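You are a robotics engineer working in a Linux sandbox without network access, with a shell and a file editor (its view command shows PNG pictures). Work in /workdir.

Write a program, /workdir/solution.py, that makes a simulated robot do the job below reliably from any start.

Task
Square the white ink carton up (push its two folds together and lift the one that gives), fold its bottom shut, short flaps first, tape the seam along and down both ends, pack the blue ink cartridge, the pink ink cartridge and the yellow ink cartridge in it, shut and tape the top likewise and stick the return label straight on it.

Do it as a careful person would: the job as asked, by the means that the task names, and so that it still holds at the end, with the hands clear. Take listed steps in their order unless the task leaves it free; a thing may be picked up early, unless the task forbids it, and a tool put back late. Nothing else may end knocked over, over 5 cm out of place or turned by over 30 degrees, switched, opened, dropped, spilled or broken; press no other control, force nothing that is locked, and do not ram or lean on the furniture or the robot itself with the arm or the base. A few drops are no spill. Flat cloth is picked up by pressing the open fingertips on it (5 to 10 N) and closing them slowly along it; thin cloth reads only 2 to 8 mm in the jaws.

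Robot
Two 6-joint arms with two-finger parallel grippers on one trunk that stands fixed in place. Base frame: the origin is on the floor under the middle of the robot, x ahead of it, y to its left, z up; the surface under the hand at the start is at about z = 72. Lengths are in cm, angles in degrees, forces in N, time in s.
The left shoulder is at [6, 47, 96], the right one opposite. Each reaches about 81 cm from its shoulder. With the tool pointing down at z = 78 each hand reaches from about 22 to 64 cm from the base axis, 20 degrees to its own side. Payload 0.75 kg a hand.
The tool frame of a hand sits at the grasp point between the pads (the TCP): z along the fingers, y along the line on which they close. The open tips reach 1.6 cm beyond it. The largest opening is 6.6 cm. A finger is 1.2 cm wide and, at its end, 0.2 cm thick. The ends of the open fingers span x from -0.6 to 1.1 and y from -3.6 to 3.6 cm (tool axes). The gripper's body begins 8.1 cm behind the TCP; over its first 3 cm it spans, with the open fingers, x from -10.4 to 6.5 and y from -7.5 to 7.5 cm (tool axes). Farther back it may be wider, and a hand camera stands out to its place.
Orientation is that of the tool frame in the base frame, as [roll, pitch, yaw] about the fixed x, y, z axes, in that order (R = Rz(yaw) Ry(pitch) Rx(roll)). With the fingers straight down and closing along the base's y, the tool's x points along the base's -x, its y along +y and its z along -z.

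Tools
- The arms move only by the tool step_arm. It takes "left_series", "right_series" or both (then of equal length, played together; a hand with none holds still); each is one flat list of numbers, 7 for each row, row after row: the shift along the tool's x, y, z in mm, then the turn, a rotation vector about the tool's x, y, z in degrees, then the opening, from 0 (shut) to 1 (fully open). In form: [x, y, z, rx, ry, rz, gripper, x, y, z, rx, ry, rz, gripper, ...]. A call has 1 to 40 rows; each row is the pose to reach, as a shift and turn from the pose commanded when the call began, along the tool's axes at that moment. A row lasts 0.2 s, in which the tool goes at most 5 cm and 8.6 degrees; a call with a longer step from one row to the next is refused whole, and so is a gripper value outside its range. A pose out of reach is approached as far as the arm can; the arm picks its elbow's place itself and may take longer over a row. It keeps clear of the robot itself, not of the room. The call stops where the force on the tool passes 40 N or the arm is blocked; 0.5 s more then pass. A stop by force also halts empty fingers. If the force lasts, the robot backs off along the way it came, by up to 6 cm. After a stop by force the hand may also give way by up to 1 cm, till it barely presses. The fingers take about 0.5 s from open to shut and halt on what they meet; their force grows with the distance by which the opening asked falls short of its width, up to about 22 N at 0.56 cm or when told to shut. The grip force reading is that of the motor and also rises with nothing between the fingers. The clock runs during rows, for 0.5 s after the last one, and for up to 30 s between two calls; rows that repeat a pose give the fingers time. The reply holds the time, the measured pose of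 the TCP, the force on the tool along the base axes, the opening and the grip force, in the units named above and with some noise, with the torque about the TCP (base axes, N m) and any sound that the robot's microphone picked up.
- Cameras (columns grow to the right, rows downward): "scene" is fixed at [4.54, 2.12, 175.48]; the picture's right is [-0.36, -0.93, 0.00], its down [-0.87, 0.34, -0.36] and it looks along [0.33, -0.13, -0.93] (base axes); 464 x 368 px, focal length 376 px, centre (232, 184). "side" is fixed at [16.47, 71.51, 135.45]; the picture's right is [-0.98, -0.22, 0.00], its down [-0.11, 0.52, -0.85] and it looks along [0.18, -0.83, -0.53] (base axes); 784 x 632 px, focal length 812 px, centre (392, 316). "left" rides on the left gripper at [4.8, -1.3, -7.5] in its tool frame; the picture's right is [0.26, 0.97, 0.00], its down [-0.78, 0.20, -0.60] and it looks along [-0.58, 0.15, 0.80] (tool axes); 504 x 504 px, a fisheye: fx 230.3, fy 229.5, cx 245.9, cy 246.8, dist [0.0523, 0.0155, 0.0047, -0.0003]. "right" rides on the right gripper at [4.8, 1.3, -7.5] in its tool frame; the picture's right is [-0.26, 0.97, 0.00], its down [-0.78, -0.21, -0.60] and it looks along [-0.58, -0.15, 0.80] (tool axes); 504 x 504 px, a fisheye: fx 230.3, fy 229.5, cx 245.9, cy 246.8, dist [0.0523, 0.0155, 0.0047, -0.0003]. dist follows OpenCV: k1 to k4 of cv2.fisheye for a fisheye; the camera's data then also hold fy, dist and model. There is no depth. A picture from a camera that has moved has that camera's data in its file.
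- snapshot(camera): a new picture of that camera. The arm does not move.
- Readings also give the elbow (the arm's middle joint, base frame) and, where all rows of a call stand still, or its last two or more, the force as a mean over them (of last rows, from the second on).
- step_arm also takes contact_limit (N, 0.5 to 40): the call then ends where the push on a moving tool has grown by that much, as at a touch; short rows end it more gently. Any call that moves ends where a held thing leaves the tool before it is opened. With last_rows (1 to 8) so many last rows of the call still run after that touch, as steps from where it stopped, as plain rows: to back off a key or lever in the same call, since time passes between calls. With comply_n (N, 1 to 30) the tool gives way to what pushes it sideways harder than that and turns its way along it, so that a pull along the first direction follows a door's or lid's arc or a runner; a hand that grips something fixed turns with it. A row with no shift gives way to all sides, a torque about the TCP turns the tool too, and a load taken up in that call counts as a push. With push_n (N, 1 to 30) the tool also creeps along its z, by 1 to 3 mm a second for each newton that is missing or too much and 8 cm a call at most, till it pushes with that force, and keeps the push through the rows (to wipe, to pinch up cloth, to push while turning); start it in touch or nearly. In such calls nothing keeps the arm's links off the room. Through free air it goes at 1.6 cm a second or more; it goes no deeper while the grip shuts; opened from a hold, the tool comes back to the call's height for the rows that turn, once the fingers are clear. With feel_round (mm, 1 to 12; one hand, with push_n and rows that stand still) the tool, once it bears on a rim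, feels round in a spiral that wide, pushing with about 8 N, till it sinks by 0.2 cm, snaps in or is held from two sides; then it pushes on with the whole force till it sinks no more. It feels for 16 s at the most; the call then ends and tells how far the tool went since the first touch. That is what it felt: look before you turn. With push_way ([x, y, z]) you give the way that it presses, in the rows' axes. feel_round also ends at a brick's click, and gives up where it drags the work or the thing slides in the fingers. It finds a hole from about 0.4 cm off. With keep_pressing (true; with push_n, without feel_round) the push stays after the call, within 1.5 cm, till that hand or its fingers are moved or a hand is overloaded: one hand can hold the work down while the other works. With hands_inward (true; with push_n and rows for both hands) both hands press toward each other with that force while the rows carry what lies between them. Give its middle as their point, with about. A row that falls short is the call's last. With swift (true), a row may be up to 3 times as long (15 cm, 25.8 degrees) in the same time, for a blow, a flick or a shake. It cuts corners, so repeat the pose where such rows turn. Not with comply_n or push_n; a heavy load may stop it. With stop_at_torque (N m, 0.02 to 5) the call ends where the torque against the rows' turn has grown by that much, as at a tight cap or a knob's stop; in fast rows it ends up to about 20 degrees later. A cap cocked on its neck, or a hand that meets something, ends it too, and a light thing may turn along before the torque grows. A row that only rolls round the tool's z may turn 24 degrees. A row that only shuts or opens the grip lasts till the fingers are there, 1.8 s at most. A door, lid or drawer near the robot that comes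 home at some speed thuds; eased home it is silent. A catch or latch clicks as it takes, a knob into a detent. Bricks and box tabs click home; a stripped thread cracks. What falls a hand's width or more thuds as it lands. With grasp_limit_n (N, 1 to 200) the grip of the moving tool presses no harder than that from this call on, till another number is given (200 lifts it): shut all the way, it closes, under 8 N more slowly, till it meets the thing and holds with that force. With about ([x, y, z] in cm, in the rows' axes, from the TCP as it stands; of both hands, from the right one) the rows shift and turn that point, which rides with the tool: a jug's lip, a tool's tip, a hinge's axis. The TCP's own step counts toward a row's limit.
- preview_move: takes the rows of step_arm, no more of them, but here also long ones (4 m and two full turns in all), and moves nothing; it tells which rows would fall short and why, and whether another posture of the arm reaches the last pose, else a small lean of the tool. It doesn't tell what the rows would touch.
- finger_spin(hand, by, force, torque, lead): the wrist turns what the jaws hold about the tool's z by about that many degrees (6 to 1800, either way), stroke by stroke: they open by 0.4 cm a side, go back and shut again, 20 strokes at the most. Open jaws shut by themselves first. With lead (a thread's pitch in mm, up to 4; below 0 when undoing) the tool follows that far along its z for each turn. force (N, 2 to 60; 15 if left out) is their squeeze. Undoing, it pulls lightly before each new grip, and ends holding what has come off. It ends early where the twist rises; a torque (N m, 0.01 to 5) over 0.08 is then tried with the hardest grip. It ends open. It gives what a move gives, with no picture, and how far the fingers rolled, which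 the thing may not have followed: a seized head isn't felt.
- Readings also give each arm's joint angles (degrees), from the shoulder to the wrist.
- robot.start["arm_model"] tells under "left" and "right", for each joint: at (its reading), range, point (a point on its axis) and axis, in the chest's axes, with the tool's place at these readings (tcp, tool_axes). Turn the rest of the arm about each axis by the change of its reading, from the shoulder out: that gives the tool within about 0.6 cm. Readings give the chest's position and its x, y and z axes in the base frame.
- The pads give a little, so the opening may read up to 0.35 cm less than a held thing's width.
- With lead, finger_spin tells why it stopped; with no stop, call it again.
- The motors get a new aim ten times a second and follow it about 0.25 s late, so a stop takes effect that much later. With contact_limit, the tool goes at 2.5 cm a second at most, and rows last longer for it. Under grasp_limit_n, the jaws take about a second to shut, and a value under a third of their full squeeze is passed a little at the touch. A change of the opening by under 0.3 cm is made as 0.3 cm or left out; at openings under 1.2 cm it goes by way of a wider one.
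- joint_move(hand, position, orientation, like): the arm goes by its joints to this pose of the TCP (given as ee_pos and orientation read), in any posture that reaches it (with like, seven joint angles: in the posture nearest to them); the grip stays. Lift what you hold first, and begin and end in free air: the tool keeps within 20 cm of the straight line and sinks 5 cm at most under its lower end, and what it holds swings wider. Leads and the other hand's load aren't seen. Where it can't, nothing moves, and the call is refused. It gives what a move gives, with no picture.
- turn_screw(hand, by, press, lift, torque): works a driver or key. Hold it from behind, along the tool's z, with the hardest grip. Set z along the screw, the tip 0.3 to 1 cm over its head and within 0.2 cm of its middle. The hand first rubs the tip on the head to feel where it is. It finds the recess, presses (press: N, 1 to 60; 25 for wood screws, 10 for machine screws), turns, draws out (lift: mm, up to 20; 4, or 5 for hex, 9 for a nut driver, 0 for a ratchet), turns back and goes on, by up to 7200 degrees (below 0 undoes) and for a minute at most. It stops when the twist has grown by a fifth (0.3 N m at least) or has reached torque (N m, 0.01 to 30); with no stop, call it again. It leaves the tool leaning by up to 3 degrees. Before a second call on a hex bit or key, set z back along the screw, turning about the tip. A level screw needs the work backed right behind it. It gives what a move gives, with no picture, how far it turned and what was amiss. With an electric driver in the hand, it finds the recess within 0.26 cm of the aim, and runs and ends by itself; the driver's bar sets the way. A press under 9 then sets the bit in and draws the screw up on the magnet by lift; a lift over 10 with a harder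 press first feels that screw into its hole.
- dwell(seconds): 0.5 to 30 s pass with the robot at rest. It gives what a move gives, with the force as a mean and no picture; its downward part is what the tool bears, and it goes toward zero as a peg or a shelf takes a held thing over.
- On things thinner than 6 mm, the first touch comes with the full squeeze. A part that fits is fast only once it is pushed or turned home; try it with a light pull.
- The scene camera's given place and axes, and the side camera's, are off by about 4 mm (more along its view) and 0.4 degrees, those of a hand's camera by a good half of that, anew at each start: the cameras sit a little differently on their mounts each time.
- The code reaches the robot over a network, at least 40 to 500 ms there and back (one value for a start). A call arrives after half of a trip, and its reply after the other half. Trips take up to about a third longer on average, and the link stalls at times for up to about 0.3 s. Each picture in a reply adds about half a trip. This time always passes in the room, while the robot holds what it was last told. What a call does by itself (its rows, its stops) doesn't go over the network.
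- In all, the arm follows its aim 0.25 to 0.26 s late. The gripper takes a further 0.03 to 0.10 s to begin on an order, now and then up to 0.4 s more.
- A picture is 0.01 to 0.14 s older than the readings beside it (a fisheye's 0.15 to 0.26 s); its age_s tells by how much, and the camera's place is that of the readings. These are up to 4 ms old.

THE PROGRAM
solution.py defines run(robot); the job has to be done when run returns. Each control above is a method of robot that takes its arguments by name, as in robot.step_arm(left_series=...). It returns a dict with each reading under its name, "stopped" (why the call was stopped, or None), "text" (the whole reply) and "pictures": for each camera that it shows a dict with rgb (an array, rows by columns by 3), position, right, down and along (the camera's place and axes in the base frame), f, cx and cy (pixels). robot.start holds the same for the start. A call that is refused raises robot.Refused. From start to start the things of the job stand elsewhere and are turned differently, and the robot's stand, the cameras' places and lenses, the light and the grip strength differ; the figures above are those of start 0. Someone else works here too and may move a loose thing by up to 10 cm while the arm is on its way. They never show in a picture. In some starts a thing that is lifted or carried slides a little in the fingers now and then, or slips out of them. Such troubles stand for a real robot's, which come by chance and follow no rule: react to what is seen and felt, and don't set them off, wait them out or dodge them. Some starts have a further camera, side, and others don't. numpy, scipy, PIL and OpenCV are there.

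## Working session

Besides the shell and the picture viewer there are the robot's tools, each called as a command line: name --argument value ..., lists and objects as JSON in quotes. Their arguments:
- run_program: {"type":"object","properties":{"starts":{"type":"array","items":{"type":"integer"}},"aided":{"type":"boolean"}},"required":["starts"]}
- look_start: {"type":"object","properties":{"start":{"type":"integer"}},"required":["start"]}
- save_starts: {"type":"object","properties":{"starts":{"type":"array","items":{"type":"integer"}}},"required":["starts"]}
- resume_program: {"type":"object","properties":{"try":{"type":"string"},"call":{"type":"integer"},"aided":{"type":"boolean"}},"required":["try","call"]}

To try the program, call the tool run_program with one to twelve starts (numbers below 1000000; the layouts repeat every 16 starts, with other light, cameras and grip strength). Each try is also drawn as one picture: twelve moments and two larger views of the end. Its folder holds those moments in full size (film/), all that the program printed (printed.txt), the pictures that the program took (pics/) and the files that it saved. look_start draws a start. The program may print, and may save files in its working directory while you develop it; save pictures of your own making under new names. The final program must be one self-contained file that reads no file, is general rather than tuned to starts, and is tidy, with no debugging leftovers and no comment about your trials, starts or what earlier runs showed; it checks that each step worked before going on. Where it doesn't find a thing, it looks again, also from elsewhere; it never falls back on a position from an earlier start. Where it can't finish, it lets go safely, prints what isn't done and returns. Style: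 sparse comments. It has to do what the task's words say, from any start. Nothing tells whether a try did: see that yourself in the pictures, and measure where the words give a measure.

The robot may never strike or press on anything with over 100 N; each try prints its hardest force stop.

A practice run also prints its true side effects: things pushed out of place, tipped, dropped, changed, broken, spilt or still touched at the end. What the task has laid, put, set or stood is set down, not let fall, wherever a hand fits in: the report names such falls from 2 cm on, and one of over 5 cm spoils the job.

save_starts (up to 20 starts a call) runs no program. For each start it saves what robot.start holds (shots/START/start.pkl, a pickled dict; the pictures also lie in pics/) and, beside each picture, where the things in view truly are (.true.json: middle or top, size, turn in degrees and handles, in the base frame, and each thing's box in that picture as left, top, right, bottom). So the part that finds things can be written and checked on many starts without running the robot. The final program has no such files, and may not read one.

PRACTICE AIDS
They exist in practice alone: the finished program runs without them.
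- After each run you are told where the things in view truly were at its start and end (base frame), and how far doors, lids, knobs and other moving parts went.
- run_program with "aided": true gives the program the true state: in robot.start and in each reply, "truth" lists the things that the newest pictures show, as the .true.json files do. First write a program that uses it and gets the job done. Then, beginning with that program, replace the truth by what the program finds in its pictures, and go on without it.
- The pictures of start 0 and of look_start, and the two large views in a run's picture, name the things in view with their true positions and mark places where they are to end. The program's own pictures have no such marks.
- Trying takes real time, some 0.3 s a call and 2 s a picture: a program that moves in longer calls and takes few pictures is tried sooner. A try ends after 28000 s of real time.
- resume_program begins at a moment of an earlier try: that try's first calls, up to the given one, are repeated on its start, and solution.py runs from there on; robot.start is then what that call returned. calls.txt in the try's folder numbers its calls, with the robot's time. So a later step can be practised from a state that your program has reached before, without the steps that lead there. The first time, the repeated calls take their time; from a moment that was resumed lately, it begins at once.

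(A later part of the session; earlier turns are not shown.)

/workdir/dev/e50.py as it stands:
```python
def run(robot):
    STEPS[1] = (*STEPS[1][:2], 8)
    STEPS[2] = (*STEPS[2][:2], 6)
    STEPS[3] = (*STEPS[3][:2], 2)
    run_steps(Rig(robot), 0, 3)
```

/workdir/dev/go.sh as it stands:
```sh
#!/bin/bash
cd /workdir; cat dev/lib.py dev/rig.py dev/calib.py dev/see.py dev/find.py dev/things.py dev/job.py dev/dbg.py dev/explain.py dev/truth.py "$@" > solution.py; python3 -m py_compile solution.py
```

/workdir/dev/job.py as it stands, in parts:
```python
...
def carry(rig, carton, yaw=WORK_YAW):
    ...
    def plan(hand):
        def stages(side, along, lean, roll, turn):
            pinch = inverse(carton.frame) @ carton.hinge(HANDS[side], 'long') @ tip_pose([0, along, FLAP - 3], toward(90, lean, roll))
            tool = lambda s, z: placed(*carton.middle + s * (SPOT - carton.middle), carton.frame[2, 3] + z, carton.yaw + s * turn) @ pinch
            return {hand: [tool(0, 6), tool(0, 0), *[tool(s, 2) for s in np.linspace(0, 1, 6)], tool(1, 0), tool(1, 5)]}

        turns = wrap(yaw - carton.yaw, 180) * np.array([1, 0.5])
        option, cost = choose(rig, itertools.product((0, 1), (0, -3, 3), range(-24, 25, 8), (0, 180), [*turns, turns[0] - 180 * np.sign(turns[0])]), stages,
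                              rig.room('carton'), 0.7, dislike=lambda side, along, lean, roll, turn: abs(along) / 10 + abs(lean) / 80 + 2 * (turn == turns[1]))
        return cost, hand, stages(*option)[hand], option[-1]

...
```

```bash
cd /workdir; cat dev/things.py; cat dev/find.py
```

```text
HALF, CARD, FLAP, LENGTH = np.array([11.15, 7.68]), 0.35, 7.5, 12.55
RIM = {'down': 17.4, 'up': 9.95}
SPOT, WORK_YAW, CLEAR = np.array([42., -9]), 143, (49.5, 6, 0)
OTHER = {'left': 'right', 'right': 'left', 'short': 'long', 'long': 'short'}
FACING = {'left': np.eye(4), 'right': pose(R=rot(Z, 180))}
ORIENTATIONS = [(azimuth, tilt, roll) for azimuth in range(0, 360, 20) for tilt in (0, 12, 24, 36, 48, 60)
                for roll in range(0, 360, 30) if tilt or not roll]
KINDS, WIDTH = ('short', 'long'), {'short': HALF[1], 'long': HALF[0]}
CARTRIDGE, LABEL = np.array([1.5, 4.5, 2.6]), np.array([5.7, 3.8])
COLOURS = ('blue', 'pink', 'yellow')
CARTRIDGES = [colour + ' cartridge' for colour in COLOURS]


class Failed(Exception):
    pass


    """A step is to be begun anew."""


class Thing:
    """Something that stands or lies on the table, placed by x, y, yaw and perhaps further numbers."""
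    height, spread, yaws, marks, view = TABLE, [3, 3, 8], range(0, 360, 15), 0, None

    def __init__(self, x, y, yaw):
        self.numbers, self.frame = np.array([x, y, yaw]), placed(x, y, self.height, yaw)

    def at(self, numbers):
        return type(self)(*numbers)

    def box(self):
        return self.frame @ self.body[0], self.body[1]

    def solids(self):
        return [corners(self.box())]

    def cover(self):
        return [self.box()]

    def seen(self, view):
        return view.pale

    def guesses(self):
        return [self.numbers]

    def found(self, rig, view, wide=False):
        """The thing as a view shows it, near this place or anywhere; None if it doesn't."""
        known = view.free(rig, [box for name in set(self.hiders) & set(rig.things) - {self.name, rig.held} for box in rig.things[name].cover()])
        starts = [[*x[:2], yaw, *x[3:]] for x in self.guesses() for yaw in (self.yaws if wide else x[2] + np.array([0, -10, 10]))]
        seen = closed(self.seen(view) * known, view.pixels(self.marks / 2))
        area, quality, x = view.locate(seen, known, lambda x: self.at(x).solids(), starts, self.spread, 45 if wide else 12)
        thing = self.at(x)
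        thing.view, thing.area = view, area
        thing.quality = rig.fitted = quality  #D
        return thing if quality > 0.5 else None


class Leaflet(Thing):
    name, yaws, hiders = 'leaflet', range(-30, 31, 15), ()
    body = span([0, -21.1, 0], [0.3, 21.1, 29.7], pose(R=rot(Y, 30)))


class Label(Thing):
    """The label on its feeder, x from its free end into the feeder."""
    name, height, yaws, marks, hiders = 'label', 79.5, range(-60, 61, 15), 2, ('leaflet', 'carton')
    body = span([-5.7, -6, -7.5], [8.6, 6, 0])

    def at(self, numbers):
        return Label(*numbers[:2], wrap(numbers[2], 180))

    def solids(self):
        return [corners(span([*-LABEL, 0], [*LABEL, 0], self.frame))]

    def seen(self, view):
        return view.pale * ramp(view.bright, 0.55, 0.85)


class Gun(Thing):
    """The lying tape gun; its frame is in the roller, x away from the handle."""
    name, height, hiders = 'gun', 74.9, ('leaflet', 'carton')
    body = span([-29.5, -1.2, -2.9], [1.2, 11.3, 2.9])

    def solids(self):
        return [apply(self.frame, part) for part in GUN_BLUE]

    def cover(self):
        return [span([-29.4, 2, -1.5], [-15, 8, 1.5], self.frame), span([-15.5, 1, -2.6], [-5.5, 11, 2.6], self.frame), span([-6, -1, -2.6], [1, 4, 2.6], self.frame)]

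    def seen(self, view):
        return view.tints['blue']


class Cartridge(Thing):
    height, yaws, marks, body = TABLE + CARTRIDGE[2], range(0, 180, 20), 0.8, span(-CARTRIDGE, CARTRIDGE)
    hiders = ('leaflet', 'label', 'carton', 'gun', *CARTRIDGES)

    def __init__(self, colour, *numbers):
        super().__init__(*numbers)
        self.colour, self.name = colour, colour + ' cartridge'

    def at(self, numbers):
        return Cartridge(self.colour, *numbers)

    def seen(self, view):
        own = view.tints[self.colour]
        rest = np.maximum(view.pale, ramp(-view.bright, -0.36, -0.26)) * (1 + own - sum(view.tints.values()))
        return np.maximum(own, rest * grown(blur(own, 1) > 0.4, view.pixels(3)))


class Flat(Thing):
    """The lying carton: its frame is under the middle of the wall that stays on the table, x along the folds."""
    name, spread, yaws, hiders = 'carton', [3, 3, 8, 12], range(-45, 46, 9), ('leaflet', 'label', 'gun', *CARTRIDGES)

    def __init__(self, x, y, yaw, skew=2.):
        super().__init__(x, y, yaw)
        self.numbers, self.skew = np.array([x, y, yaw, skew]), abs(skew)

    def rise(self, skew=None):
        return np.array([0, -15 * cos(skew or self.skew), 0.35 + 15 * sin(skew or self.skew)])

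    def box(self):
        return span([-LENGTH, self.rise()[1] - 11.2, 0], [LENGTH, 11.2, self.rise()[2] + CARD], self.frame)

    def solids(self):
        wall = corners(span([-LENGTH, -11.1, 0], [LENGTH, 11.1, CARD]))
        return [apply(self.frame, np.vstack([wall, wall + self.rise()]))]

    def guesses(self):
        return [[*self.numbers[:3], skew] for skew in (self.skew, 2, 35)]


class Carton(Thing):
    """The standing carton: its frame lies level with the short flaps' hinges, x toward the left hand's end."""
    name, yaws, hiders = 'carton', range(10, 190, 6), Flat.hiders

    def __init__(self, way, x, y, yaw, skew=90., *angles):
        self.way, self.middle, self.yaw, self.skew = way, np.array([x, y]), wrap(yaw - 100, 180) + 100, skew
        self.frame = placed(x, y, TABLE + RIM[way], self.yaw)
        self.bent = dict(zip(itertools.product(HANDS, KINDS), angles or [0] * 4))

    @property
    def numbers(self):
        return np.array([*self.middle, self.yaw, self.skew, *self.bent.values()])

    @property
    def spread(self):
        return [3, 3, 8, 10 if self.way == 'down' else 3, *[0.05 if angle > 89 or abs(angle) < 1 else 12 for angle in self.bent.values()]]

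    @property
    def marks(self):
        return 10 * (min(self.bent.values()) > 89)

    def at(self, numbers):
        return Carton(self.way, *numbers, *self.numbers[len(numbers):])

    def bend(self, **angles):
        self.bent.update({(hand, kind): angle for hand in HANDS for kind, angle in angles.items()})

    def hinge(self, hand, kind):
        """A flap's frame: x out of the carton, y along the hinge."""
        if kind == 'short':
            return self.frame @ FACING[hand] @ placed(HALF[0], 0, 0, self.skew - 90)
        side = -1 if self.yaw > 90 else 1
        return self.frame @ FACING[hand] @ placed(side * HALF[1] * cos(self.skew), side * HALF[1] * sin(self.skew), 0.4, side * 90)

    def flaps(self, *kinds):
        return [span([-CARD / 2, -WIDTH[kind], 0], [CARD / 2, WIDTH[kind], FLAP], self.hinge(hand, kind) @ pose(R=rot(Y, -angle)))
                for (hand, kind), angle in self.bent.items() if kind in kinds]

    def cover(self):
        walls = [span([-CARD / 2, -WIDTH[kind], -RIM[self.way]], [CARD / 2, WIDTH[kind], 0], self.hinge(hand, kind)) for hand, kind in self.bent]
        return walls + self.flaps(*KINDS)

    def solids(self):
        parts = [corners(box) for box in self.cover()]
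        return parts + [np.vstack(parts[:4])] * (self.way == 'up')

    def box(self, flaps=True):
        out = 0.3 + flaps * FLAP * sin(-min(0, *self.bent.values()))
        above = flaps * (1 + FLAP * cos(min(90, *map(abs, self.bent.values()))))
        half = HALF * [1, sin(self.skew)] + [HALF[1] * abs(cos(self.skew)) + out, out]
        return span([*-half, -RIM[self.way]], [*half, above], self.frame)

    def beyond(self, hand, kind):
        """The other hand's half of the room."""
        return span([-40, -40, -20], [-WIDTH[OTHER[kind]] - 0.7, 40, 40], self.hinge(hand, kind))

    def guesses(self):
        return [self.numbers + np.eye(8)[3] * self.spread[3] * more for more in (0, -1, 1, -2, 2)]


LOOKOUTS = [np.array([waist, -8, 92, 0, 88, roll]) for waist, roll in ((20, 0), (45, 90), (0, -90))]


def views(rig):
    """Views of the table: with the arms out of the way, then from the hands."""
    rig.swing(**PARKED)
    yield View(rig.picture('scene'))
    for angles in LOOKOUTS:
        rig.swing(**{hand: angles * MIRROR[hand] for hand in HANDS})
        yield from (View(rig.picture(hand)) for hand in HANDS)


def find(rig, *guesses):
    """Looks for a thing, which may be as any of the guesses has it, and notes where the others are now."""
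    name = guesses[0].name
    rig.things[name] = guesses[0]
    for view in views(rig):
        for wide in (False, True):
            if fits := [thing for guess in guesses if (thing := guess.found(rig, view, wide))]:
                rig.things[name] = thing = max(fits, key=lambda thing: thing.area)
                for other in rig.things.values() if view.camera.name == 'scene' else ():
                    rig.things[other.name] = other is not thing and other.found(rig, view) or other
                report(rig, 'find', thing, guesses[0], wide)  #D
                return thing
            print('  !! not found', name, view.camera.name, wide, rig.fitted)  #D
    raise Failed(f'the {name} is not to be seen')


def apart(a, b):
    return np.linalg.norm(a.numbers[:2] - b.numbers[:2]) > 1.3 or abs(wrap(a.numbers[2] - b.numbers[2], 180)) > 8


def confirm(rig, thing, camera='scene'):
    """Makes sure that a thing was not moved while the hands were on their way."""
    doubted, rig.doubted = rig.doubted, None
    if not doubted or doubted.name != thing.name or apart(doubted, thing):
        seen = thing.found(rig, View(rig.picture(camera)))
        report(rig, 'confirm', seen, thing, camera)  #D
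        if not seen or apart(seen, thing):
            rig.doubted, rig.things[thing.name] = thing, seen or thing
            raise Again(f'the {thing.name} has moved')


def approach(rig, thing, opening, camera='scene', **paths):
    rig.swing(**paths, grip={hand: opening for hand in paths})
    rig.learn(*paths)
    confirm(rig, thing, camera)


def survey(rig):
    if not (calibrate(rig) or calibrate(rig)):
        raise Failed('the arms and cameras do not agree')
    view = next(views(rig))
    rig.table, middle = see_table(view), (45, 0, 0)
    for guess in (Leaflet(95, 0, 0), Flat(*middle), Label(50, 30, 0), Gun(60, -40, 0), *[Cartridge(colour, 45, -25, 0) for colour in COLOURS]):
        rig.things[guess.name] = guess.found(rig, view, wide=True) or find(rig, guess)
        report(rig, 'survey', rig.things[guess.name], guess, '')  #D
    return True


def brush(pixels):
    return cv2.getStructuringElement(cv2.MORPH_ELLIPSE, (2 * pixels + 1,) * 2)


def grown(mask, pixels):
    return cv2.dilate(np.uint8(mask), brush(pixels)) > 0


def closed(image, pixels):
    return cv2.morphologyEx(np.float32(image), cv2.MORPH_CLOSE, brush(pixels))


def pixel_grid(camera):
    return np.dstack(np.indices(camera.rgb.shape[:2])[::-1])


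def render(camera, solids, origin, size):
    """The joint silhouette of convex solids in a window of a picture."""
    fine = 4 if max(size) < 200 else 2
    mask = np.zeros(size[::-1] * fine, np.uint8)
    for solid in solids:
        pixels = (camera.project(solid) - origin + 0.5) * fine - 0.5
        cv2.fillConvexPoly(mask, cv2.convexHull(np.int32(pixels.clip(-9999, 9999) * 16)), 255, shift=4)
    return blur(cv2.resize(mask, size, interpolation=cv2.INTER_AREA).astype(np.float32) / 255, 0.6)


def search(camera, seen, known, solids, x, reach):
    """Slides a guess (x, y and further numbers) to where its silhouette best covers what is seen."""
    middle = np.vstack(solids(x)).mean(0)
    pixel = camera.project(middle)
    half = int(np.abs(camera.project(np.vstack(solids(x))) - pixel).max()) + 7
    sigma = max(1.5, half / 20)
    shape = blur(render(camera, solids(x), pixel - half, np.full(2, 2 * half + 1)), sigma)
    slid = lambda image, kernel: cv2.filter2D(image, -1, kernel, borderType=cv2.BORDER_CONSTANT)
    near = render(camera, [disc(*middle[:2], reach, middle[2])], 0, np.array(seen.shape[::-1])) > 0.5
    _, score, _, best = cv2.minMaxLoc(2 * slid(blur(seen * known, sigma), shape) - slid(known, shape**2), np.uint8(near))
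    return score, x + np.r_[(camera.on_plane(best, middle) - middle)[:2], 0 * x[2:]]


def settle(camera, seen, known, solids, start, spread):
    """Adjusts the numbers that place some solids till these cover what is seen; gives the area explained and its share."""
    x = start
    for sigma in (3, 1.5, 0.7):
        pixels = camera.project(np.vstack(solids(x)))
        low, high = np.int32(np.clip([pixels.min(0) - 3 * sigma - 6, pixels.max(0) + 3 * sigma + 6], 0, seen.shape[::-1]))
        if min(high - low) < 8:
            return 0, 0, x
        window, stride = np.s_[low[1]:high[1], low[0]:high[0]], math.ceil(sigma)
        shape = lambda x: render(camera, solids(x), low, high - low)
        errors = lambda x: np.r_[stride * blur((shape(x) - seen[window]) * known[window], sigma)[::stride, ::stride].ravel(), (x - start) / spread]
        travel = [np.abs(camera.project(np.vstack(solids(x + step))) - pixels).max() for step in np.diag(spread)]
        steps, error = np.diag(spread * sigma / np.maximum(travel, sigma)), errors(x)
        for _ in range(8):
            slopes = np.column_stack([errors(x + step) - errors(x - step) for step in steps]) / 2
            move = np.linalg.lstsq(slopes, -error, rcond=None)[0]
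            trials = [x + part * move @ steps for part in (0, 0.4, 1, 2)]
            last, (error, x) = error @ error, min(zip(map(errors, trials), trials), key=lambda pair: pair[0] @ pair[0])
            if error @ error > 0.998 * last:
                break
    covered = shape(x)
    explained = (known[window] * covered * (2 * seen[window] - covered)).sum()
    return explained, explained / ((known[window] * covered**2).sum() + 0.05 * covered.sum() + 1), x


def from_above(camera):
    """A fisheye's picture as that of a plain camera which looks straight down."""
    plain = Camera({'position': camera.T[:3, 3], 'right': -Y, 'down': -X, 'along': -Z, 'f': 110, 'cx': 220, 'cy': 220, 'rgb': np.zeros((440, 440))})
    places = plain.on_plane(pixel_grid(plain), TABLE * Z)
    plain.name, plain.rgb = camera.name, camera.sample(places, blur(camera.rgb, 0.8))
    return plain, plain.rays(pixel_grid(plain)) @ camera.T[:3, 2] > cos(59)


WOOD = np.array([0.77, 0.58, 0.29])


class View:
    """A picture's pixels, sorted by colour; the table's wood tells what white is."""

    def __init__(self, camera):
        self.camera, self.valid = (camera, True) if camera.dist is None else from_above(camera)
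        rgb, self.rays = self.camera.rgb, self.camera.rays(pixel_grid(self.camera))
        white = np.median(camera.rgb[is_wood(camera.rgb)], 0) / WOOD
        r, g, b = cv2.split(blur(np.float32(rgb / np.where(rgb > 250, rgb.clip(1), white)), 0.5))
        hue, warmth = np.degrees(np.arctan2(3**0.5 * (g - b), 2 * r - g - b)), (r - b) / (r + b + 0.06) / 0.43
        self.bright = np.maximum(r, g).clip(b)
        strong = ramp((self.bright - np.minimum(r, g).clip(None, b)) / (self.bright + 0.1), 0.2, 0.4)
        near = lambda angle, width: strong * ramp(width - np.abs(wrap(hue - angle)), -3, 3)
        burnt = (rgb[..., 0] > 240) & (warmth < 1.1)
        self.tints = {'blue': near(205, 40), 'pink': near(335, 27), 'yellow': near(65 - 12 * (warmth - 1).clip(0), 21) * ~burnt}
        self.pale = 1 - ramp(warmth, 0.2, 0.8)

    def pixels(self, length):
        return round(length * self.camera.focal[0] / (self.camera.T[2, 3] - TABLE - 4))

    def past(self, boxes, margin=0.):
        """The pixels that look past some boxes."""
        clear = np.ones(self.pale.shape, bool)
        for frame, half in boxes:
            origin, rays = apply(inverse(frame), self.camera.T[:3, 3]), self.rays @ frame[:3, :3] + 1e-9
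            a, b = (-half - margin - origin) / rays, (half + margin - origin) / rays
            clear &= np.minimum(a, b).max(-1).clip(0) >= np.maximum(a, b).min(-1)
        return clear

    def free(self, rig, boxes):
        """The pixels in which the table, or a thing on it, is hidden neither by some boxes nor by an arm."""
        arms = [box for arm in rig.arms.values() for box in arm.boxes()]
        hidden = grown(~self.past(arms, 1.5) & (self.pale > 0.4) & (self.bright < 0.6), 2)
        return self.valid & ~self.past([rig.table]) & self.past(boxes, 0.5) & ~hidden

    def locate(self, seen, known, solids, starts, spread, reach):
        """The best fit from some starts; that from the first is kept if it does about as well."""
        evidence, starts = (self.camera, np.float32(seen), np.float32(known), solids), np.array(starts, float)
        ranked = sorted((search(*evidence, x, reach) for x in starts), key=lambda pair: -pair[0])
        fits = [settle(*evidence, x, np.array(spread, float)) for x in (starts[0], *[x for _, x in ranked[:3]])]
        return max(fits, key=lambda fit: fit[0] * (1.04 if fit is fits[0] else 1))


def see_table(view):
    bare = ~grown((view.pale > 0.05) | (view.bright < 0.5), 2)
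    low, high = np.percentile(view.camera.on_plane(pixel_grid(view.camera)[bare], TABLE * Z), [0.2, 99.8], 0)
    return span(low - 0.01 * Z, high)
```

```bash
cd /workdir; sed -i 's/2 \* (turn == turns\[1\]))/2 * (turn == turns[1] != 0))/' dev/job.py; bash dev/go.sh dev/e50.py; cat dev/show.sh; cat dev/explain.py; cat dev/env.py
```

```text
# show.sh run-dir from-pattern [to-pattern]: compact out.txt
sed -n "/$2/,/${3:-zzzz}/p" /workdir/runs/$1/out.txt | grep -vE "^survey|^ \[|^\{|^confirm|^ck round" | sed -E 's/ \| off .*//; s/,nan//g' | cut -c1-${W:-180}

def explain(rig, make, option, least, made, boxes, skin):
    line = '  choose %s %s %.1f' % (make.__qualname__.split('.')[0], np.round(option, 1), least)
    if least > globals().get('LOUD', 2.5):
        names = {str(b[0]): n for n, b in [*[(n, t.box()) for n, t in rig.things.items()], ('platform', FURNITURE[0]), ('table', FURNITURE[1]), ('chest', FURNITURE[2])]}
        for hand, P in made.items():
            P = np.array(P)
            cost, q = strain(hand, P, rig.arms[hand].aim)
            Q, spare = postures(hand, P)
            Q = min(Q, key=lambda Q: np.abs(Q[0] - q).sum())
            line += ' | %s strain %.1f' % (hand[0], cost)
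            if cost > 1.2: line += ' q %s..%s spare %.1f' % (Q.min(0).round(), Q.max(0).round(), spare.min())
            for k, box in enumerate(boxes):
                c = clearance(skin @ P[:, :3, :3].swapaxes(-1, -2) + P[:, None, :3, 3], box)
                if c.min() < (0.6 if least > 2.5 else 1.5): line += ' %s@%d %.1f' % (names.get(str(box[0]), k), c.argmin(), c.min())
    print(line)
import sys, glob, pickle, json, os, time
os.chdir('/workdir')
for _f in ('lib', 'rig', 'calib', 'see', 'find', 'things', 'explain'):
    if os.path.exists(f'dev/{_f}.py'): exec(open(f'dev/{_f}.py').read())
np.set_printoptions(precision=2, suppress=True, linewidth=200)
def loadpic(f):
    d = pickle.load(open(f, 'rb'))
    c = Camera(d['pic']); c.__dict__.update(d['cam'])
    return c, d
def thing(d, name):
    return next((t for t in d['truth'] or [] if t['name'] == name), None)
def true_hold(d):
    t = thing(d, 'blue tape gun')
    if not t: return None
    c, h = apply(inverse(d['at']['right']), [t['centre'], t['handles'][0]])
    v = np.sign(c[1] - h[1]) * Y
    d = c - h
    u = unit([d[0], 0, d[2]])
    R = np.column_stack([u, v, np.cross(u, v)])
    R = R @ rot(Z, math.degrees(math.atan2(d @ v, d @ u) - math.atan2(1.75, 9.35)))
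    return pose(c - R @ [-14.15, 5.05, 0], R)
def ring(c, r, w, n=24):
    return np.array([[c[0] + r * cos(a), c[1] + r * sin(a), w] for a in np.linspace(0, 360, n, endpoint=False)])
def draw(im, cam, P, col=(0, 0, 255), s=1):
    for p in cam.project(P): cv2.circle(im, (int((p[0] + .5) * s * 8 - 4), int((p[1] + .5) * s * 8 - 4)), 8, col, -1, cv2.LINE_AA, 3)
def edges(box, n=20):
    F, h = box
    P = []
    for a in range(3):
        for s in itertools.product((-1, 1), repeat=2):
            for t in np.linspace(-1, 1, n): P.append(np.insert(np.array(s, float), a, t) * h)
    return apply(F, P)
def sheet(ims, cols, out='/tmp/a.png'):
    ims = list(ims) + [ims[0] * 0] * (-len(ims) % cols)
    cv2.imwrite(out, np.vstack([np.hstack(ims[i:i + cols]) for i in range(0, len(ims), cols)]))
class Fake:
    def __init__(s, q):
        s.arms = {h: Arm(h) for h in HANDS}
        for h, a in s.arms.items(): a.angles = np.array(q[h]); a.aim = a.angles
        s.things = {}; s.held = None
def shot(n):
    st = pickle.load(open(f'shots/{n}/start.pkl', 'rb'))
    T = {}
    for f in glob.glob(f'shots/{n}/pics/000_*.true.json'):
        for t in json.load(open(f))['things']: T[t['name']] = t
    return Camera(st['pictures']['scene']), dict(truth=list(T.values()), q={h: np.delete(st[h + '_joint angles'], 2) * MIRROR[h] for h in HANDS})
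def outlines(im, cam, solids, col=(0, 0, 255), s=1):
    for p in solids: cv2.polylines(im, [cv2.convexHull(np.int32(((cam.project(p) + .5) * s - .5) * 8))], True, col, 1, cv2.LINE_AA, 3)
exec(open('dev/job.py').read()); exec(open('dev/truth.py').read())
def offline(path, q=None):
    d = pickle.load(open('/workdir/runs/' + path, 'rb'))
    rig = object.__new__(Rig)
    rig.arms = {h: Arm(h) for h in HANDS}; rig.left, rig.right = rig.arms.values()
    for h, a in rig.arms.items(): a.__dict__.update(d['arms'][h])
    rig.__dict__.update(d['more'])
    def unpack(p):
        if p:
            t = object.__new__(globals()[p[0]]); t.__dict__.update(p[1]); return t
    rig.things = {n: unpack(p) for n, p in d['things'].items()}
    rig.home, rig.doubted = unpack(d['home']), unpack(d['doubted'])
    return rig
class Stop(Exception): pass
def dry(rig, step, *a):
    """Runs a step's planning only."""
    def stop(*a, **k): raise Stop
    rig.swing = stop
    try: step(rig, *a)
    except Stop: pass
def perfect(rig, hold=None):
    """Lets the arms follow at once and the looks agree, for planning whole steps."""
    def follow(rows, hold=2, grip=None, ease=False, push=None, options=None):
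        for h, q in rows[-1].items():
            a = rig.arms[h]
            Q = np.array([r[h] for r in rows])
            if overrun(Q).any(): print('  !! limits', h, Q.min(0), Q.max(0))
            a.aim, a.angles = q, q - a.offset
            a.reading = chain(h, a.angles)[0]
            a.grip = (grip or {}).get(h, a.grip)
        rig.rows += len(rows) + 2 * hold
        return True
    def cross(arm, q):
        print('  cross', arm.hand); follow([{arm.hand: q}])
    rig.follow, rig.cross, rig.wait, rig.save, rig.rows = follow, cross, lambda s: None, lambda t: None, 0
    g = globals()
    g['confirm'] = g['trace'] = g['check_hold'] = g['seam_report'] = lambda *a, **k: None
    follow([dict(PARKED)])
    return rig
```

run_program --starts '[0,9,2,5]' --aided true

```text
start 0: the program ran to its end; ended at 499 s after 192 calls; force stops 1, the hardest at 41 N; side effects: none; picture: runs/077_start0/film.png
truly, at the start (base frame, cm): white ink carton middle [37.8, 0.0, 72.2], turned -90.0 degrees; blue ink cartridge middle [24.3, -34.0, 74.6], turned 3.0 degrees; white ink carton inside top [33.3, 0.0, 79.8], turned -90.0 degrees; pink ink cartridge middle [45.3, -34.6, 74.6], turned -123.0 degrees; yellow ink cartridge middle [35.0, -33.7, 74.6], turned 21.0 degrees; return label middle [45.3, 25.5, 79.5], turned -90.0 degrees; white ink carton left wall middle [37.8, 3.5, 72.8], turned to 2.0 degrees (shut 90.0, open 0.0); white ink carton left bottom flap middle [29.3, 3.5, 72.8], turned to 0.0 degrees (shut 90.0, open 0.0); white ink carton front bottom flap middle [28.9, 0.0, 72.2], turned to 0.0 degrees (shut 90.0, open 0.0); white ink carton left top flap middle [46.3, 3.5, 72.8], turned to 0.0 degrees (shut 90.0, open 0.0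); blue tape gun middle [41.2, -47.3, 74.9], turned -2.0 degrees; white ink carton front top flap middle [46.7, 0.0, 72.2], turned to 0.0 degrees (shut 90.0, open 0.0); white ink carton right bottom flap middle [29.3, -18.5, 72.4], turned to -0.0 degrees (shut 90.0, open 0.0); white ink carton back wall middle [37.8, -15.0, 73.1], turned to 178.0 degrees (shut 90.0, open 0.0); white ink carton back bottom flap middle [28.9, -15.0, 73.1], turned to 0.0 degrees (shut 90.0, open 0.0); label feeder middle [47.9, 25.5, 75.7], turned -90.0 degrees
truly, at the end (base frame, cm): white ink carton middle [35.0, -15.7, 84.6], turned -41.0 degrees; blue ink cartridge middle [24.3, -34.0, 74.6], turned 3.0 degrees; white ink carton inside top [40.1, -10.0, 89.1], turned -41.0 degrees; pink ink cartridge middle [45.3, -34.6, 74.6], turned -123.0 degrees; yellow ink cartridge middle [35.0, -33.7, 74.6], turned 21.0 degrees; return label middle [45.3, 25.5, 79.5], turned -90.0 degrees; white ink carton right bottom flap middle [47.0, -15.9, 92.3], turned to 39.6 degrees (shut 90.0, open 0.0); white ink carton left bottom flap middle [34.7, -5.4, 88.7], turned to 98.6 degrees (shut 90.0, open 0.0); white ink carton front bottom flap middle [35.0, -15.8, 93.5], turned to -0.8 degrees (shut 90.0, open 0.0); white ink carton left wall middle [32.0, -2.8, 84.6], turned to 87.4 degrees (shut 90.0, open 0.0); white ink carton right wall middle [48.7, -17.6, 84.6], turned to 87.4 degrees (shut 90.0, open 0.0); white ink carton back bottom flap middle [45.6, -4.7, 93.5], turned to 1.1 degrees (shut 90.0, open 0.0); white ink carton back wall middle [45.7, -4.6, 84.6], turned to 92.6 degrees (shut 90.0, open 0.0); white ink carton left top flap middle [32.0, -2.8, 76.2], turned to 0.1 degrees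 (shut 90.0, open 0.0); white ink carton right top flap middle [48.7, -17.6, 76.2], turned to -0.3 degrees (shut 90.0, open 0.0); white ink carton front top flap middle [35.1, -15.6, 75.8], turned to 2.1 degrees (shut 90.0, open 0.0)
truly, parts that move: white ink carton left wall turns from 90 (shut) to 0 (open) degrees: 2 at the start, 2 to 133.1 on the way, 87.4 at the end; white ink carton left bottom flap turns from 90 (shut) to 0 (open) degrees: 0 at the start, -0.5 to 163.3 on the way, 98.6 at the end; white ink carton front bottom flap turns from 90 (shut) to 0 (open) degrees: 0 at the start, -24.6 to 9.8 on the way, -0.8 at the end; white ink carton left top flap turns from 90 (shut) to 0 (open) degrees: 0 at the start, 0 to 0.1 on the way, 0.1 at the end; white ink carton front top flap turns from 90 (shut) to 0 (open) degrees: 0 at the start, -6.3 to 18 on the way, 2.1 at the end; white ink carton right bottom flap turns from 90 (shut) to 0 (open) degrees: -0 at the start, -0 to 68.9 on the way, 39.6 at the end; white ink carton back wall turns from 90 (shut) to 0 (open) degrees: 178 at the start, 46.9 to 178 on the way, 92.6 at the end; white ink carton back bottom flap turns from 90 (shut) to 0 (open) degrees: 0 at the start, -2.5 to 13.6 on the way, 1.1 at the end

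start 9: the program ran to its end; ended at 419 s after 153 calls; force stops 0; side effects: none; picture: runs/077_start9/film.png
truly, at the start (base frame, cm): white ink carton middle [46.0, 0.5, 72.2], turned -110.0 degrees; blue ink cartridge middle [36.4, -32.3, 74.6], turned 18.0 degrees; white ink carton inside top [41.8, 2.0, 79.8], turned -110.0 degrees; pink ink cartridge middle [63.5, -29.2, 74.6], turned -27.0 degrees; yellow ink cartridge middle [44.2, -31.6, 74.6], turned 2.0 degrees; return label middle [59.1, 26.6, 79.5], turned -58.0 degrees; white ink carton left bottom flap middle [39.2, 6.7, 72.8], turned to 0.0 degrees (shut 90.0, open 0.0); white ink carton front bottom flap middle [37.7, 3.5, 72.2], turned to 0.0 degrees (shut 90.0, open 0.0); white ink carton left wall middle [47.2, 3.8, 72.8], turned to 2.0 degrees (shut 90.0, open 0.0); white ink carton back wall middle [41.0, -13.6, 73.1], turned to 178.0 degrees (shut 90.0, open 0.0); white ink carton back top flap middle [49.3, -16.6, 73.1], turned to 0.0 degrees (shut 90.0, open 0.0); white ink carton back bottom flap middle [32.6, -10.6, 73.1], turned to 0.0 degrees (shut 90.0, open 0.0); white ink carton left top flap middle [55.2, 1.0, 72.8], turned to 0.0 degrees (shut 90.0, open 0.0); white ink carton front top flap middle [54.4, -2.5, 72.2], turned to 0.0 degrees (shut 90.0, open 0.0); blue tape gun middle [62.7, -45.0, 74.9], turned -3.0 degrees; label feeder middle [61.3, 28.0, 75.7], turned -58.0 degrees
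truly, at the end (base frame, cm): white ink carton middle [36.7, -14.4, 84.6], turned -37.0 degrees; blue ink cartridge middle [36.4, -32.3, 74.6], turned 18.0 degrees; white ink carton inside top [41.4, -8.3, 89.1], turned -37.0 degrees; pink ink cartridge middle [63.5, -29.2, 74.6], turned -27.0 degrees; yellow ink cartridge middle [44.2, -31.6, 74.6], turned 2.0 degrees; return label middle [59.1, 26.6, 79.5], turned -58.0 degrees; white ink carton front bottom flap middle [36.7, -14.4, 93.5], turned to -0.0 degrees (shut 90.0, open 0.0); white ink carton left bottom flap middle [33.3, -2.2, 93.1], turned to 0.0 degrees (shut 90.0, open 0.0); white ink carton right bottom flap middle [51.0, -15.8, 93.1], turned to -0.0 degrees (shut 90.0, open 0.0); white ink carton back bottom flap middle [47.6, -3.6, 93.5], turned to -0.6 degrees (shut 90.0, open 0.0); white ink carton left wall middle [33.3, -2.2, 84.6], turned to 81.8 degrees (shut 90.0, open 0.0); white ink carton right wall middle [51.1, -15.8, 84.6], turned to 81.8 degrees (shut 90.0, open 0.0); white ink carton back wall middle [47.6, -3.6, 84.6], turned to 98.2 degrees (shut 90.0, open 0.0); white ink carton front top flap middle [36.7, -14.4, 75.8], turned to -0.0 degrees (shut 90.0, open 0.0); white ink carton left top flap middle [33.3, -2.2, 76.2], turned to 0.0 degrees (shut 90.0, open 0.0); white ink carton right top flap middle [51.0, -15.8, 76.2], turned to -0.0 degrees (shut 90.0, open 0.0)
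truly, parts that move: white ink carton left bottom flap turns from 90 (shut) to 0 (open) degrees: 0 at the start, 0 to 0 on the way, 0 at the end; white ink carton front bottom flap turns from 90 (shut) to 0 (open) degrees: 0 at the start, -2 to 0.5 on the way, -0 at the end; white ink carton left wall turns from 90 (shut) to 0 (open) degrees: 2 at the start, 2 to 131.5 on the way, 81.8 at the end; white ink carton back wall turns from 90 (shut) to 0 (open) degrees: 178 at the start, 48.5 to 178 on the way, 98.2 at the end; white ink carton back top flap turns from 90 (shut) to 0 (open) degrees: 0 at the start, 0 to 0.2 on the way, 0.2 at the end; white ink carton back bottom flap turns from 90 (shut) to 0 (open) degrees: 0 at the start, -2.4 to 0 on the way, -0.6 at the end; white ink carton left top flap turns from 90 (shut) to 0 (open) degrees: 0 at the start, 0 to 0 on the way, 0 at the end; white ink carton front top flap turns from 90 (shut) to 0 (open) degrees: 0 at the start, -0.5 to 1.7 on the way, -0 at the end

start 2: the program ran to its end; ended at 484 s after 197 calls; force stops 0; side effects: none; picture: runs/077_start2/film.png
truly, at the start (base frame, cm): white ink carton middle [42.8, 0.0, 72.2], turned -90.0 degrees; blue ink cartridge middle [35.4, -32.3, 74.6], turned -170.0 degrees; white ink carton inside top [38.3, 0.0, 79.8], turned -90.0 degrees; pink ink cartridge middle [52.5, -31.2, 74.6], turned -60.0 degrees; yellow ink cartridge middle [42.7, -34.0, 74.6], turned 2.0 degrees; return label middle [50.3, 25.5, 79.5], turned -90.0 degrees; white ink carton left bottom flap middle [34.3, 3.5, 72.8], turned to 0.0 degrees (shut 90.0, open 0.0); white ink carton front bottom flap middle [33.9, 0.0, 72.2], turned to 0.0 degrees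 (shut 90.0, open 0.0); white ink carton left wall middle [42.8, 3.5, 72.8], turned to 2.0 degrees (shut 90.0, open 0.0); white ink carton left top flap middle [51.3, 3.5, 72.8], turned to 0.0 degrees (shut 90.0, open 0.0); white ink carton front top flap middle [51.7, 0.0, 72.2], turned to 0.0 degrees (shut 90.0, open 0.0); white ink carton back bottom flap middle [33.9, -15.0, 73.1], turned to 0.0 degrees (shut 90.0, open 0.0); white ink carton back wall middle [42.8, -15.0, 73.1], turned to 178.0 degrees (shut 90.0, open 0.0); blue tape gun middle [46.2, -47.3, 74.9], turned -2.0 degrees; white ink carton back top flap middle [51.7, -15.0, 73.1], turned to 0.0 degrees (shut 90.0, open 0.0); label feeder middle [52.9, 25.5, 75.7], turned -90.0 degrees
truly, at the end (base frame, cm): white ink carton middle [34.9, -4.9, 84.6], turned -116.0 degrees; blue ink cartridge middle [35.4, -32.3, 74.6], turned -170.0 degrees; white ink carton inside top [41.8, -8.3, 89.1], turned -116.0 degrees; pink ink cartridge middle [52.5, -31.2, 74.6], turned -60.0 degrees; yellow ink cartridge middle [42.7, -34.0, 74.6], turned 2.0 degrees; return label middle [50.3, 25.5, 79.5], turned -90.0 degrees; white ink carton front bottom flap middle [34.9, -4.9, 93.5], turned to 0.5 degrees (shut 90.0, open 0.0); white ink carton left bottom flap middle [45.2, -1.3, 91.4], turned to 57.6 degrees (shut 90.0, open 0.0); white ink carton right bottom flap middle [37.0, -18.0, 93.1], turned to 6.9 degrees (shut 90.0, open 0.0); white ink carton back bottom flap middle [48.5, -11.9, 93.5], turned to 1.4 degrees (shut 90.0, open 0.0); white ink carton left wall middle [46.7, 1.6, 84.6], turned to 88.7 degrees (shut 90.0, open 0.0); white ink carton right wall middle [36.8, -18.4, 84.6], turned to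 88.7 degrees (shut 90.0, open 0.0); white ink carton back wall middle [48.5, -12.0, 84.6], turned to 91.3 degrees (shut 90.0, open 0.0); white ink carton front top flap middle [35.0, -4.9, 75.8], turned to 1.4 degrees (shut 90.0, open 0.0); white ink carton left top flap middle [46.7, 1.6, 76.2], turned to -0.1 degrees (shut 90.0, open 0.0); white ink carton right top flap middle [36.8, -18.4, 76.2], turned to 0.1 degrees (shut 90.0, open 0.0)
truly, parts that move: white ink carton left bottom flap turns from 90 (shut) to 0 (open) degrees: 0 at the start, -0.8 to 105.8 on the way, 57.6 at the end; white ink carton front bottom flap turns from 90 (shut) to 0 (open) degrees: 0 at the start, -2.1 to 0.5 on the way, 0.5 at the end; white ink carton left wall turns from 90 (shut) to 0 (open) degrees: 2 at the start, 2 to 135 on the way, 88.7 at the end; white ink carton left top flap turns from 90 (shut) to 0 (open) degrees: 0 at the start, -0.1 to 0 on the way, -0.1 at the end; white ink carton front top flap turns from 90 (shut) to 0 (open) degrees: 0 at the start, -1.5 to 3.1 on the way, 1.4 at the end; white ink carton back bottom flap turns from 90 (shut) to 0 (open) degrees: 0 at the start, -1.2 to 2.6 on the way, 1.4 at the end; white ink carton back wall turns from 90 (shut) to 0 (open) degrees: 178 at the start, 45 to 178 on the way, 91.3 at the end; white ink carton back top flap turns from 90 (shut) to 0 (open) degrees: 0 at the start, -0.8 to 1.1 on the way, -0.6 at the end

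start 5: the program ran to its end; ended at 622 s after 249 calls; force stops 1, the hardest at 40 N; side effects: none; picture: runs/077_start5/film.png
truly, at the start (base frame, cm): blue ink cartridge middle [24.3, -34.0, 74.6], turned 3.0 degrees; white ink carton inside top [33.3, 0.0, 79.8], turned -90.0 degrees; pink ink cartridge middle [31.0, -34.0, 74.6], turned -2.0 degrees; yellow ink cartridge middle [37.7, -34.0, 74.6], turned 2.0 degrees; return label middle [45.3, 25.5, 79.5], turned -90.0 degrees; white ink carton left wall middle [37.8, 3.5, 72.8], turned to 2.0 degrees (shut 90.0, open 0.0); white ink carton left bottom flap middle [29.3, 3.5, 72.8], turned to 0.0 degrees (shut 90.0, open 0.0); white ink carton front bottom flap middle [28.9, 0.0, 72.2], turned to 0.0 degrees (shut 90.0, open 0.0); white ink carton left top flap middle [46.3, 3.5, 72.8], turned to 0.0 degrees (shut 90.0, open 0.0); white ink carton front top flap middle [46.7, 0.0, 72.2], turned to 0.0 degrees (shut 90.0, open 0.0); white ink carton right wall middle [37.8, -18.5, 72.4], turned to 2.0 degrees (shut 90.0, open 0.0); white ink carton back wall middle [37.8, -15.0, 73.1], turned to 178.0 degrees (shut 90.0, open 0.0); white ink carton right bottom flap middle [29.3, -18.5, 72.4], turned to -0.0 degrees (shut 90.0, open 0.0); white ink carton back bottom flap middle [28.9, -15.0, 73.1], turned to 0.0 degrees (shut 90.0, open 0.0); label feeder middle [47.9, 25.5, 75.7], turned -90.0 degrees; white ink carton right top flap middle [46.3, -18.5, 72.4], turned to -0.0 degrees (shut 90.0, open 0.0)
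truly, at the end (base frame, cm): white ink carton middle [24.2, -11.8, 84.6], turned -57.0 degrees; blue ink cartridge middle [24.3, -34.0, 74.6], turned 3.0 degrees; white ink carton inside top [30.6, -7.6, 89.1], turned -57.0 degrees; pink ink cartridge middle [31.0, -34.0, 74.6], turned -2.0 degrees; yellow ink cartridge middle [37.7, -34.0, 74.6], turned 2.0 degrees; return label middle [45.3, 25.5, 79.5], turned -90.0 degrees; white ink carton back bottom flap middle [37.2, -3.8, 93.5], turned to 1.5 degrees (shut 90.0, open 0.0); white ink carton right bottom flap middle [35.3, -14.6, 91.7], turned to 51.0 degrees (shut 90.0, open 0.0); white ink carton front bottom flap middle [24.2, -11.8, 93.5], turned to -0.4 degrees (shut 90.0, open 0.0); white ink carton right wall middle [36.9, -17.1, 84.6], turned to 88.3 degrees (shut 90.0, open 0.0); white ink carton back wall middle [37.3, -3.7, 84.6], turned to 91.7 degrees (shut 90.0, open 0.0); white ink carton left bottom flap middle [26.5, -1.5, 90.7], turned to 69.1 degrees (shut 90.0, open 0.0); white ink carton right top flap middle [36.8, -17.1, 76.1], turned to 0.9 degrees (shut 90.0, open 0.0); white ink carton left wall middle [24.6, 1.6, 84.6], turned to 88.3 degrees (shut 90.0, open 0.0); white ink carton back top flap middle [36.9, -3.9, 75.8], turned to 5.6 degrees (shut 90.0, open 0.0); white ink carton front top flap middle [24.2, -11.8, 75.8], turned to 0.1 degrees (shut 90.0, open 0.0)
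truly, parts that move: white ink carton left wall turns from 90 (shut) to 0 (open) degrees: 2 at the start, 2 to 133.5 on the way, 88.3 at the end; white ink carton left bottom flap turns from 90 (shut) to 0 (open) degrees: 0 at the start, -0.1 to 122.3 on the way, 69.1 at the end; white ink carton front bottom flap turns from 90 (shut) to 0 (open) degrees: 0 at the start, -3.2 to 0.2 on the way, -0.4 at the end; white ink carton left top flap turns from 90 (shut) to 0 (open) degrees: 0 at the start, -0.1 to 0 on the way, -0.1 at the end; white ink carton front top flap turns from 90 (shut) to 0 (open) degrees: 0 at the start, -10.6 to 4.1 on the way, 0.1 at the end; white ink carton right wall turns from 90 (shut) to 0 (open) degrees: 2 at the start, 2 to 133.5 on the way, 88.3 at the end; white ink carton back wall turns from 90 (shut) to 0 (open) degrees: 178 at the start, 46.5 to 178 on the way, 91.7 at the end; white ink carton right bottom flap turns from 90 (shut) to 0 (open) degrees: -0 at the start, -0 to 88.1 on the way, 51 at the end
```

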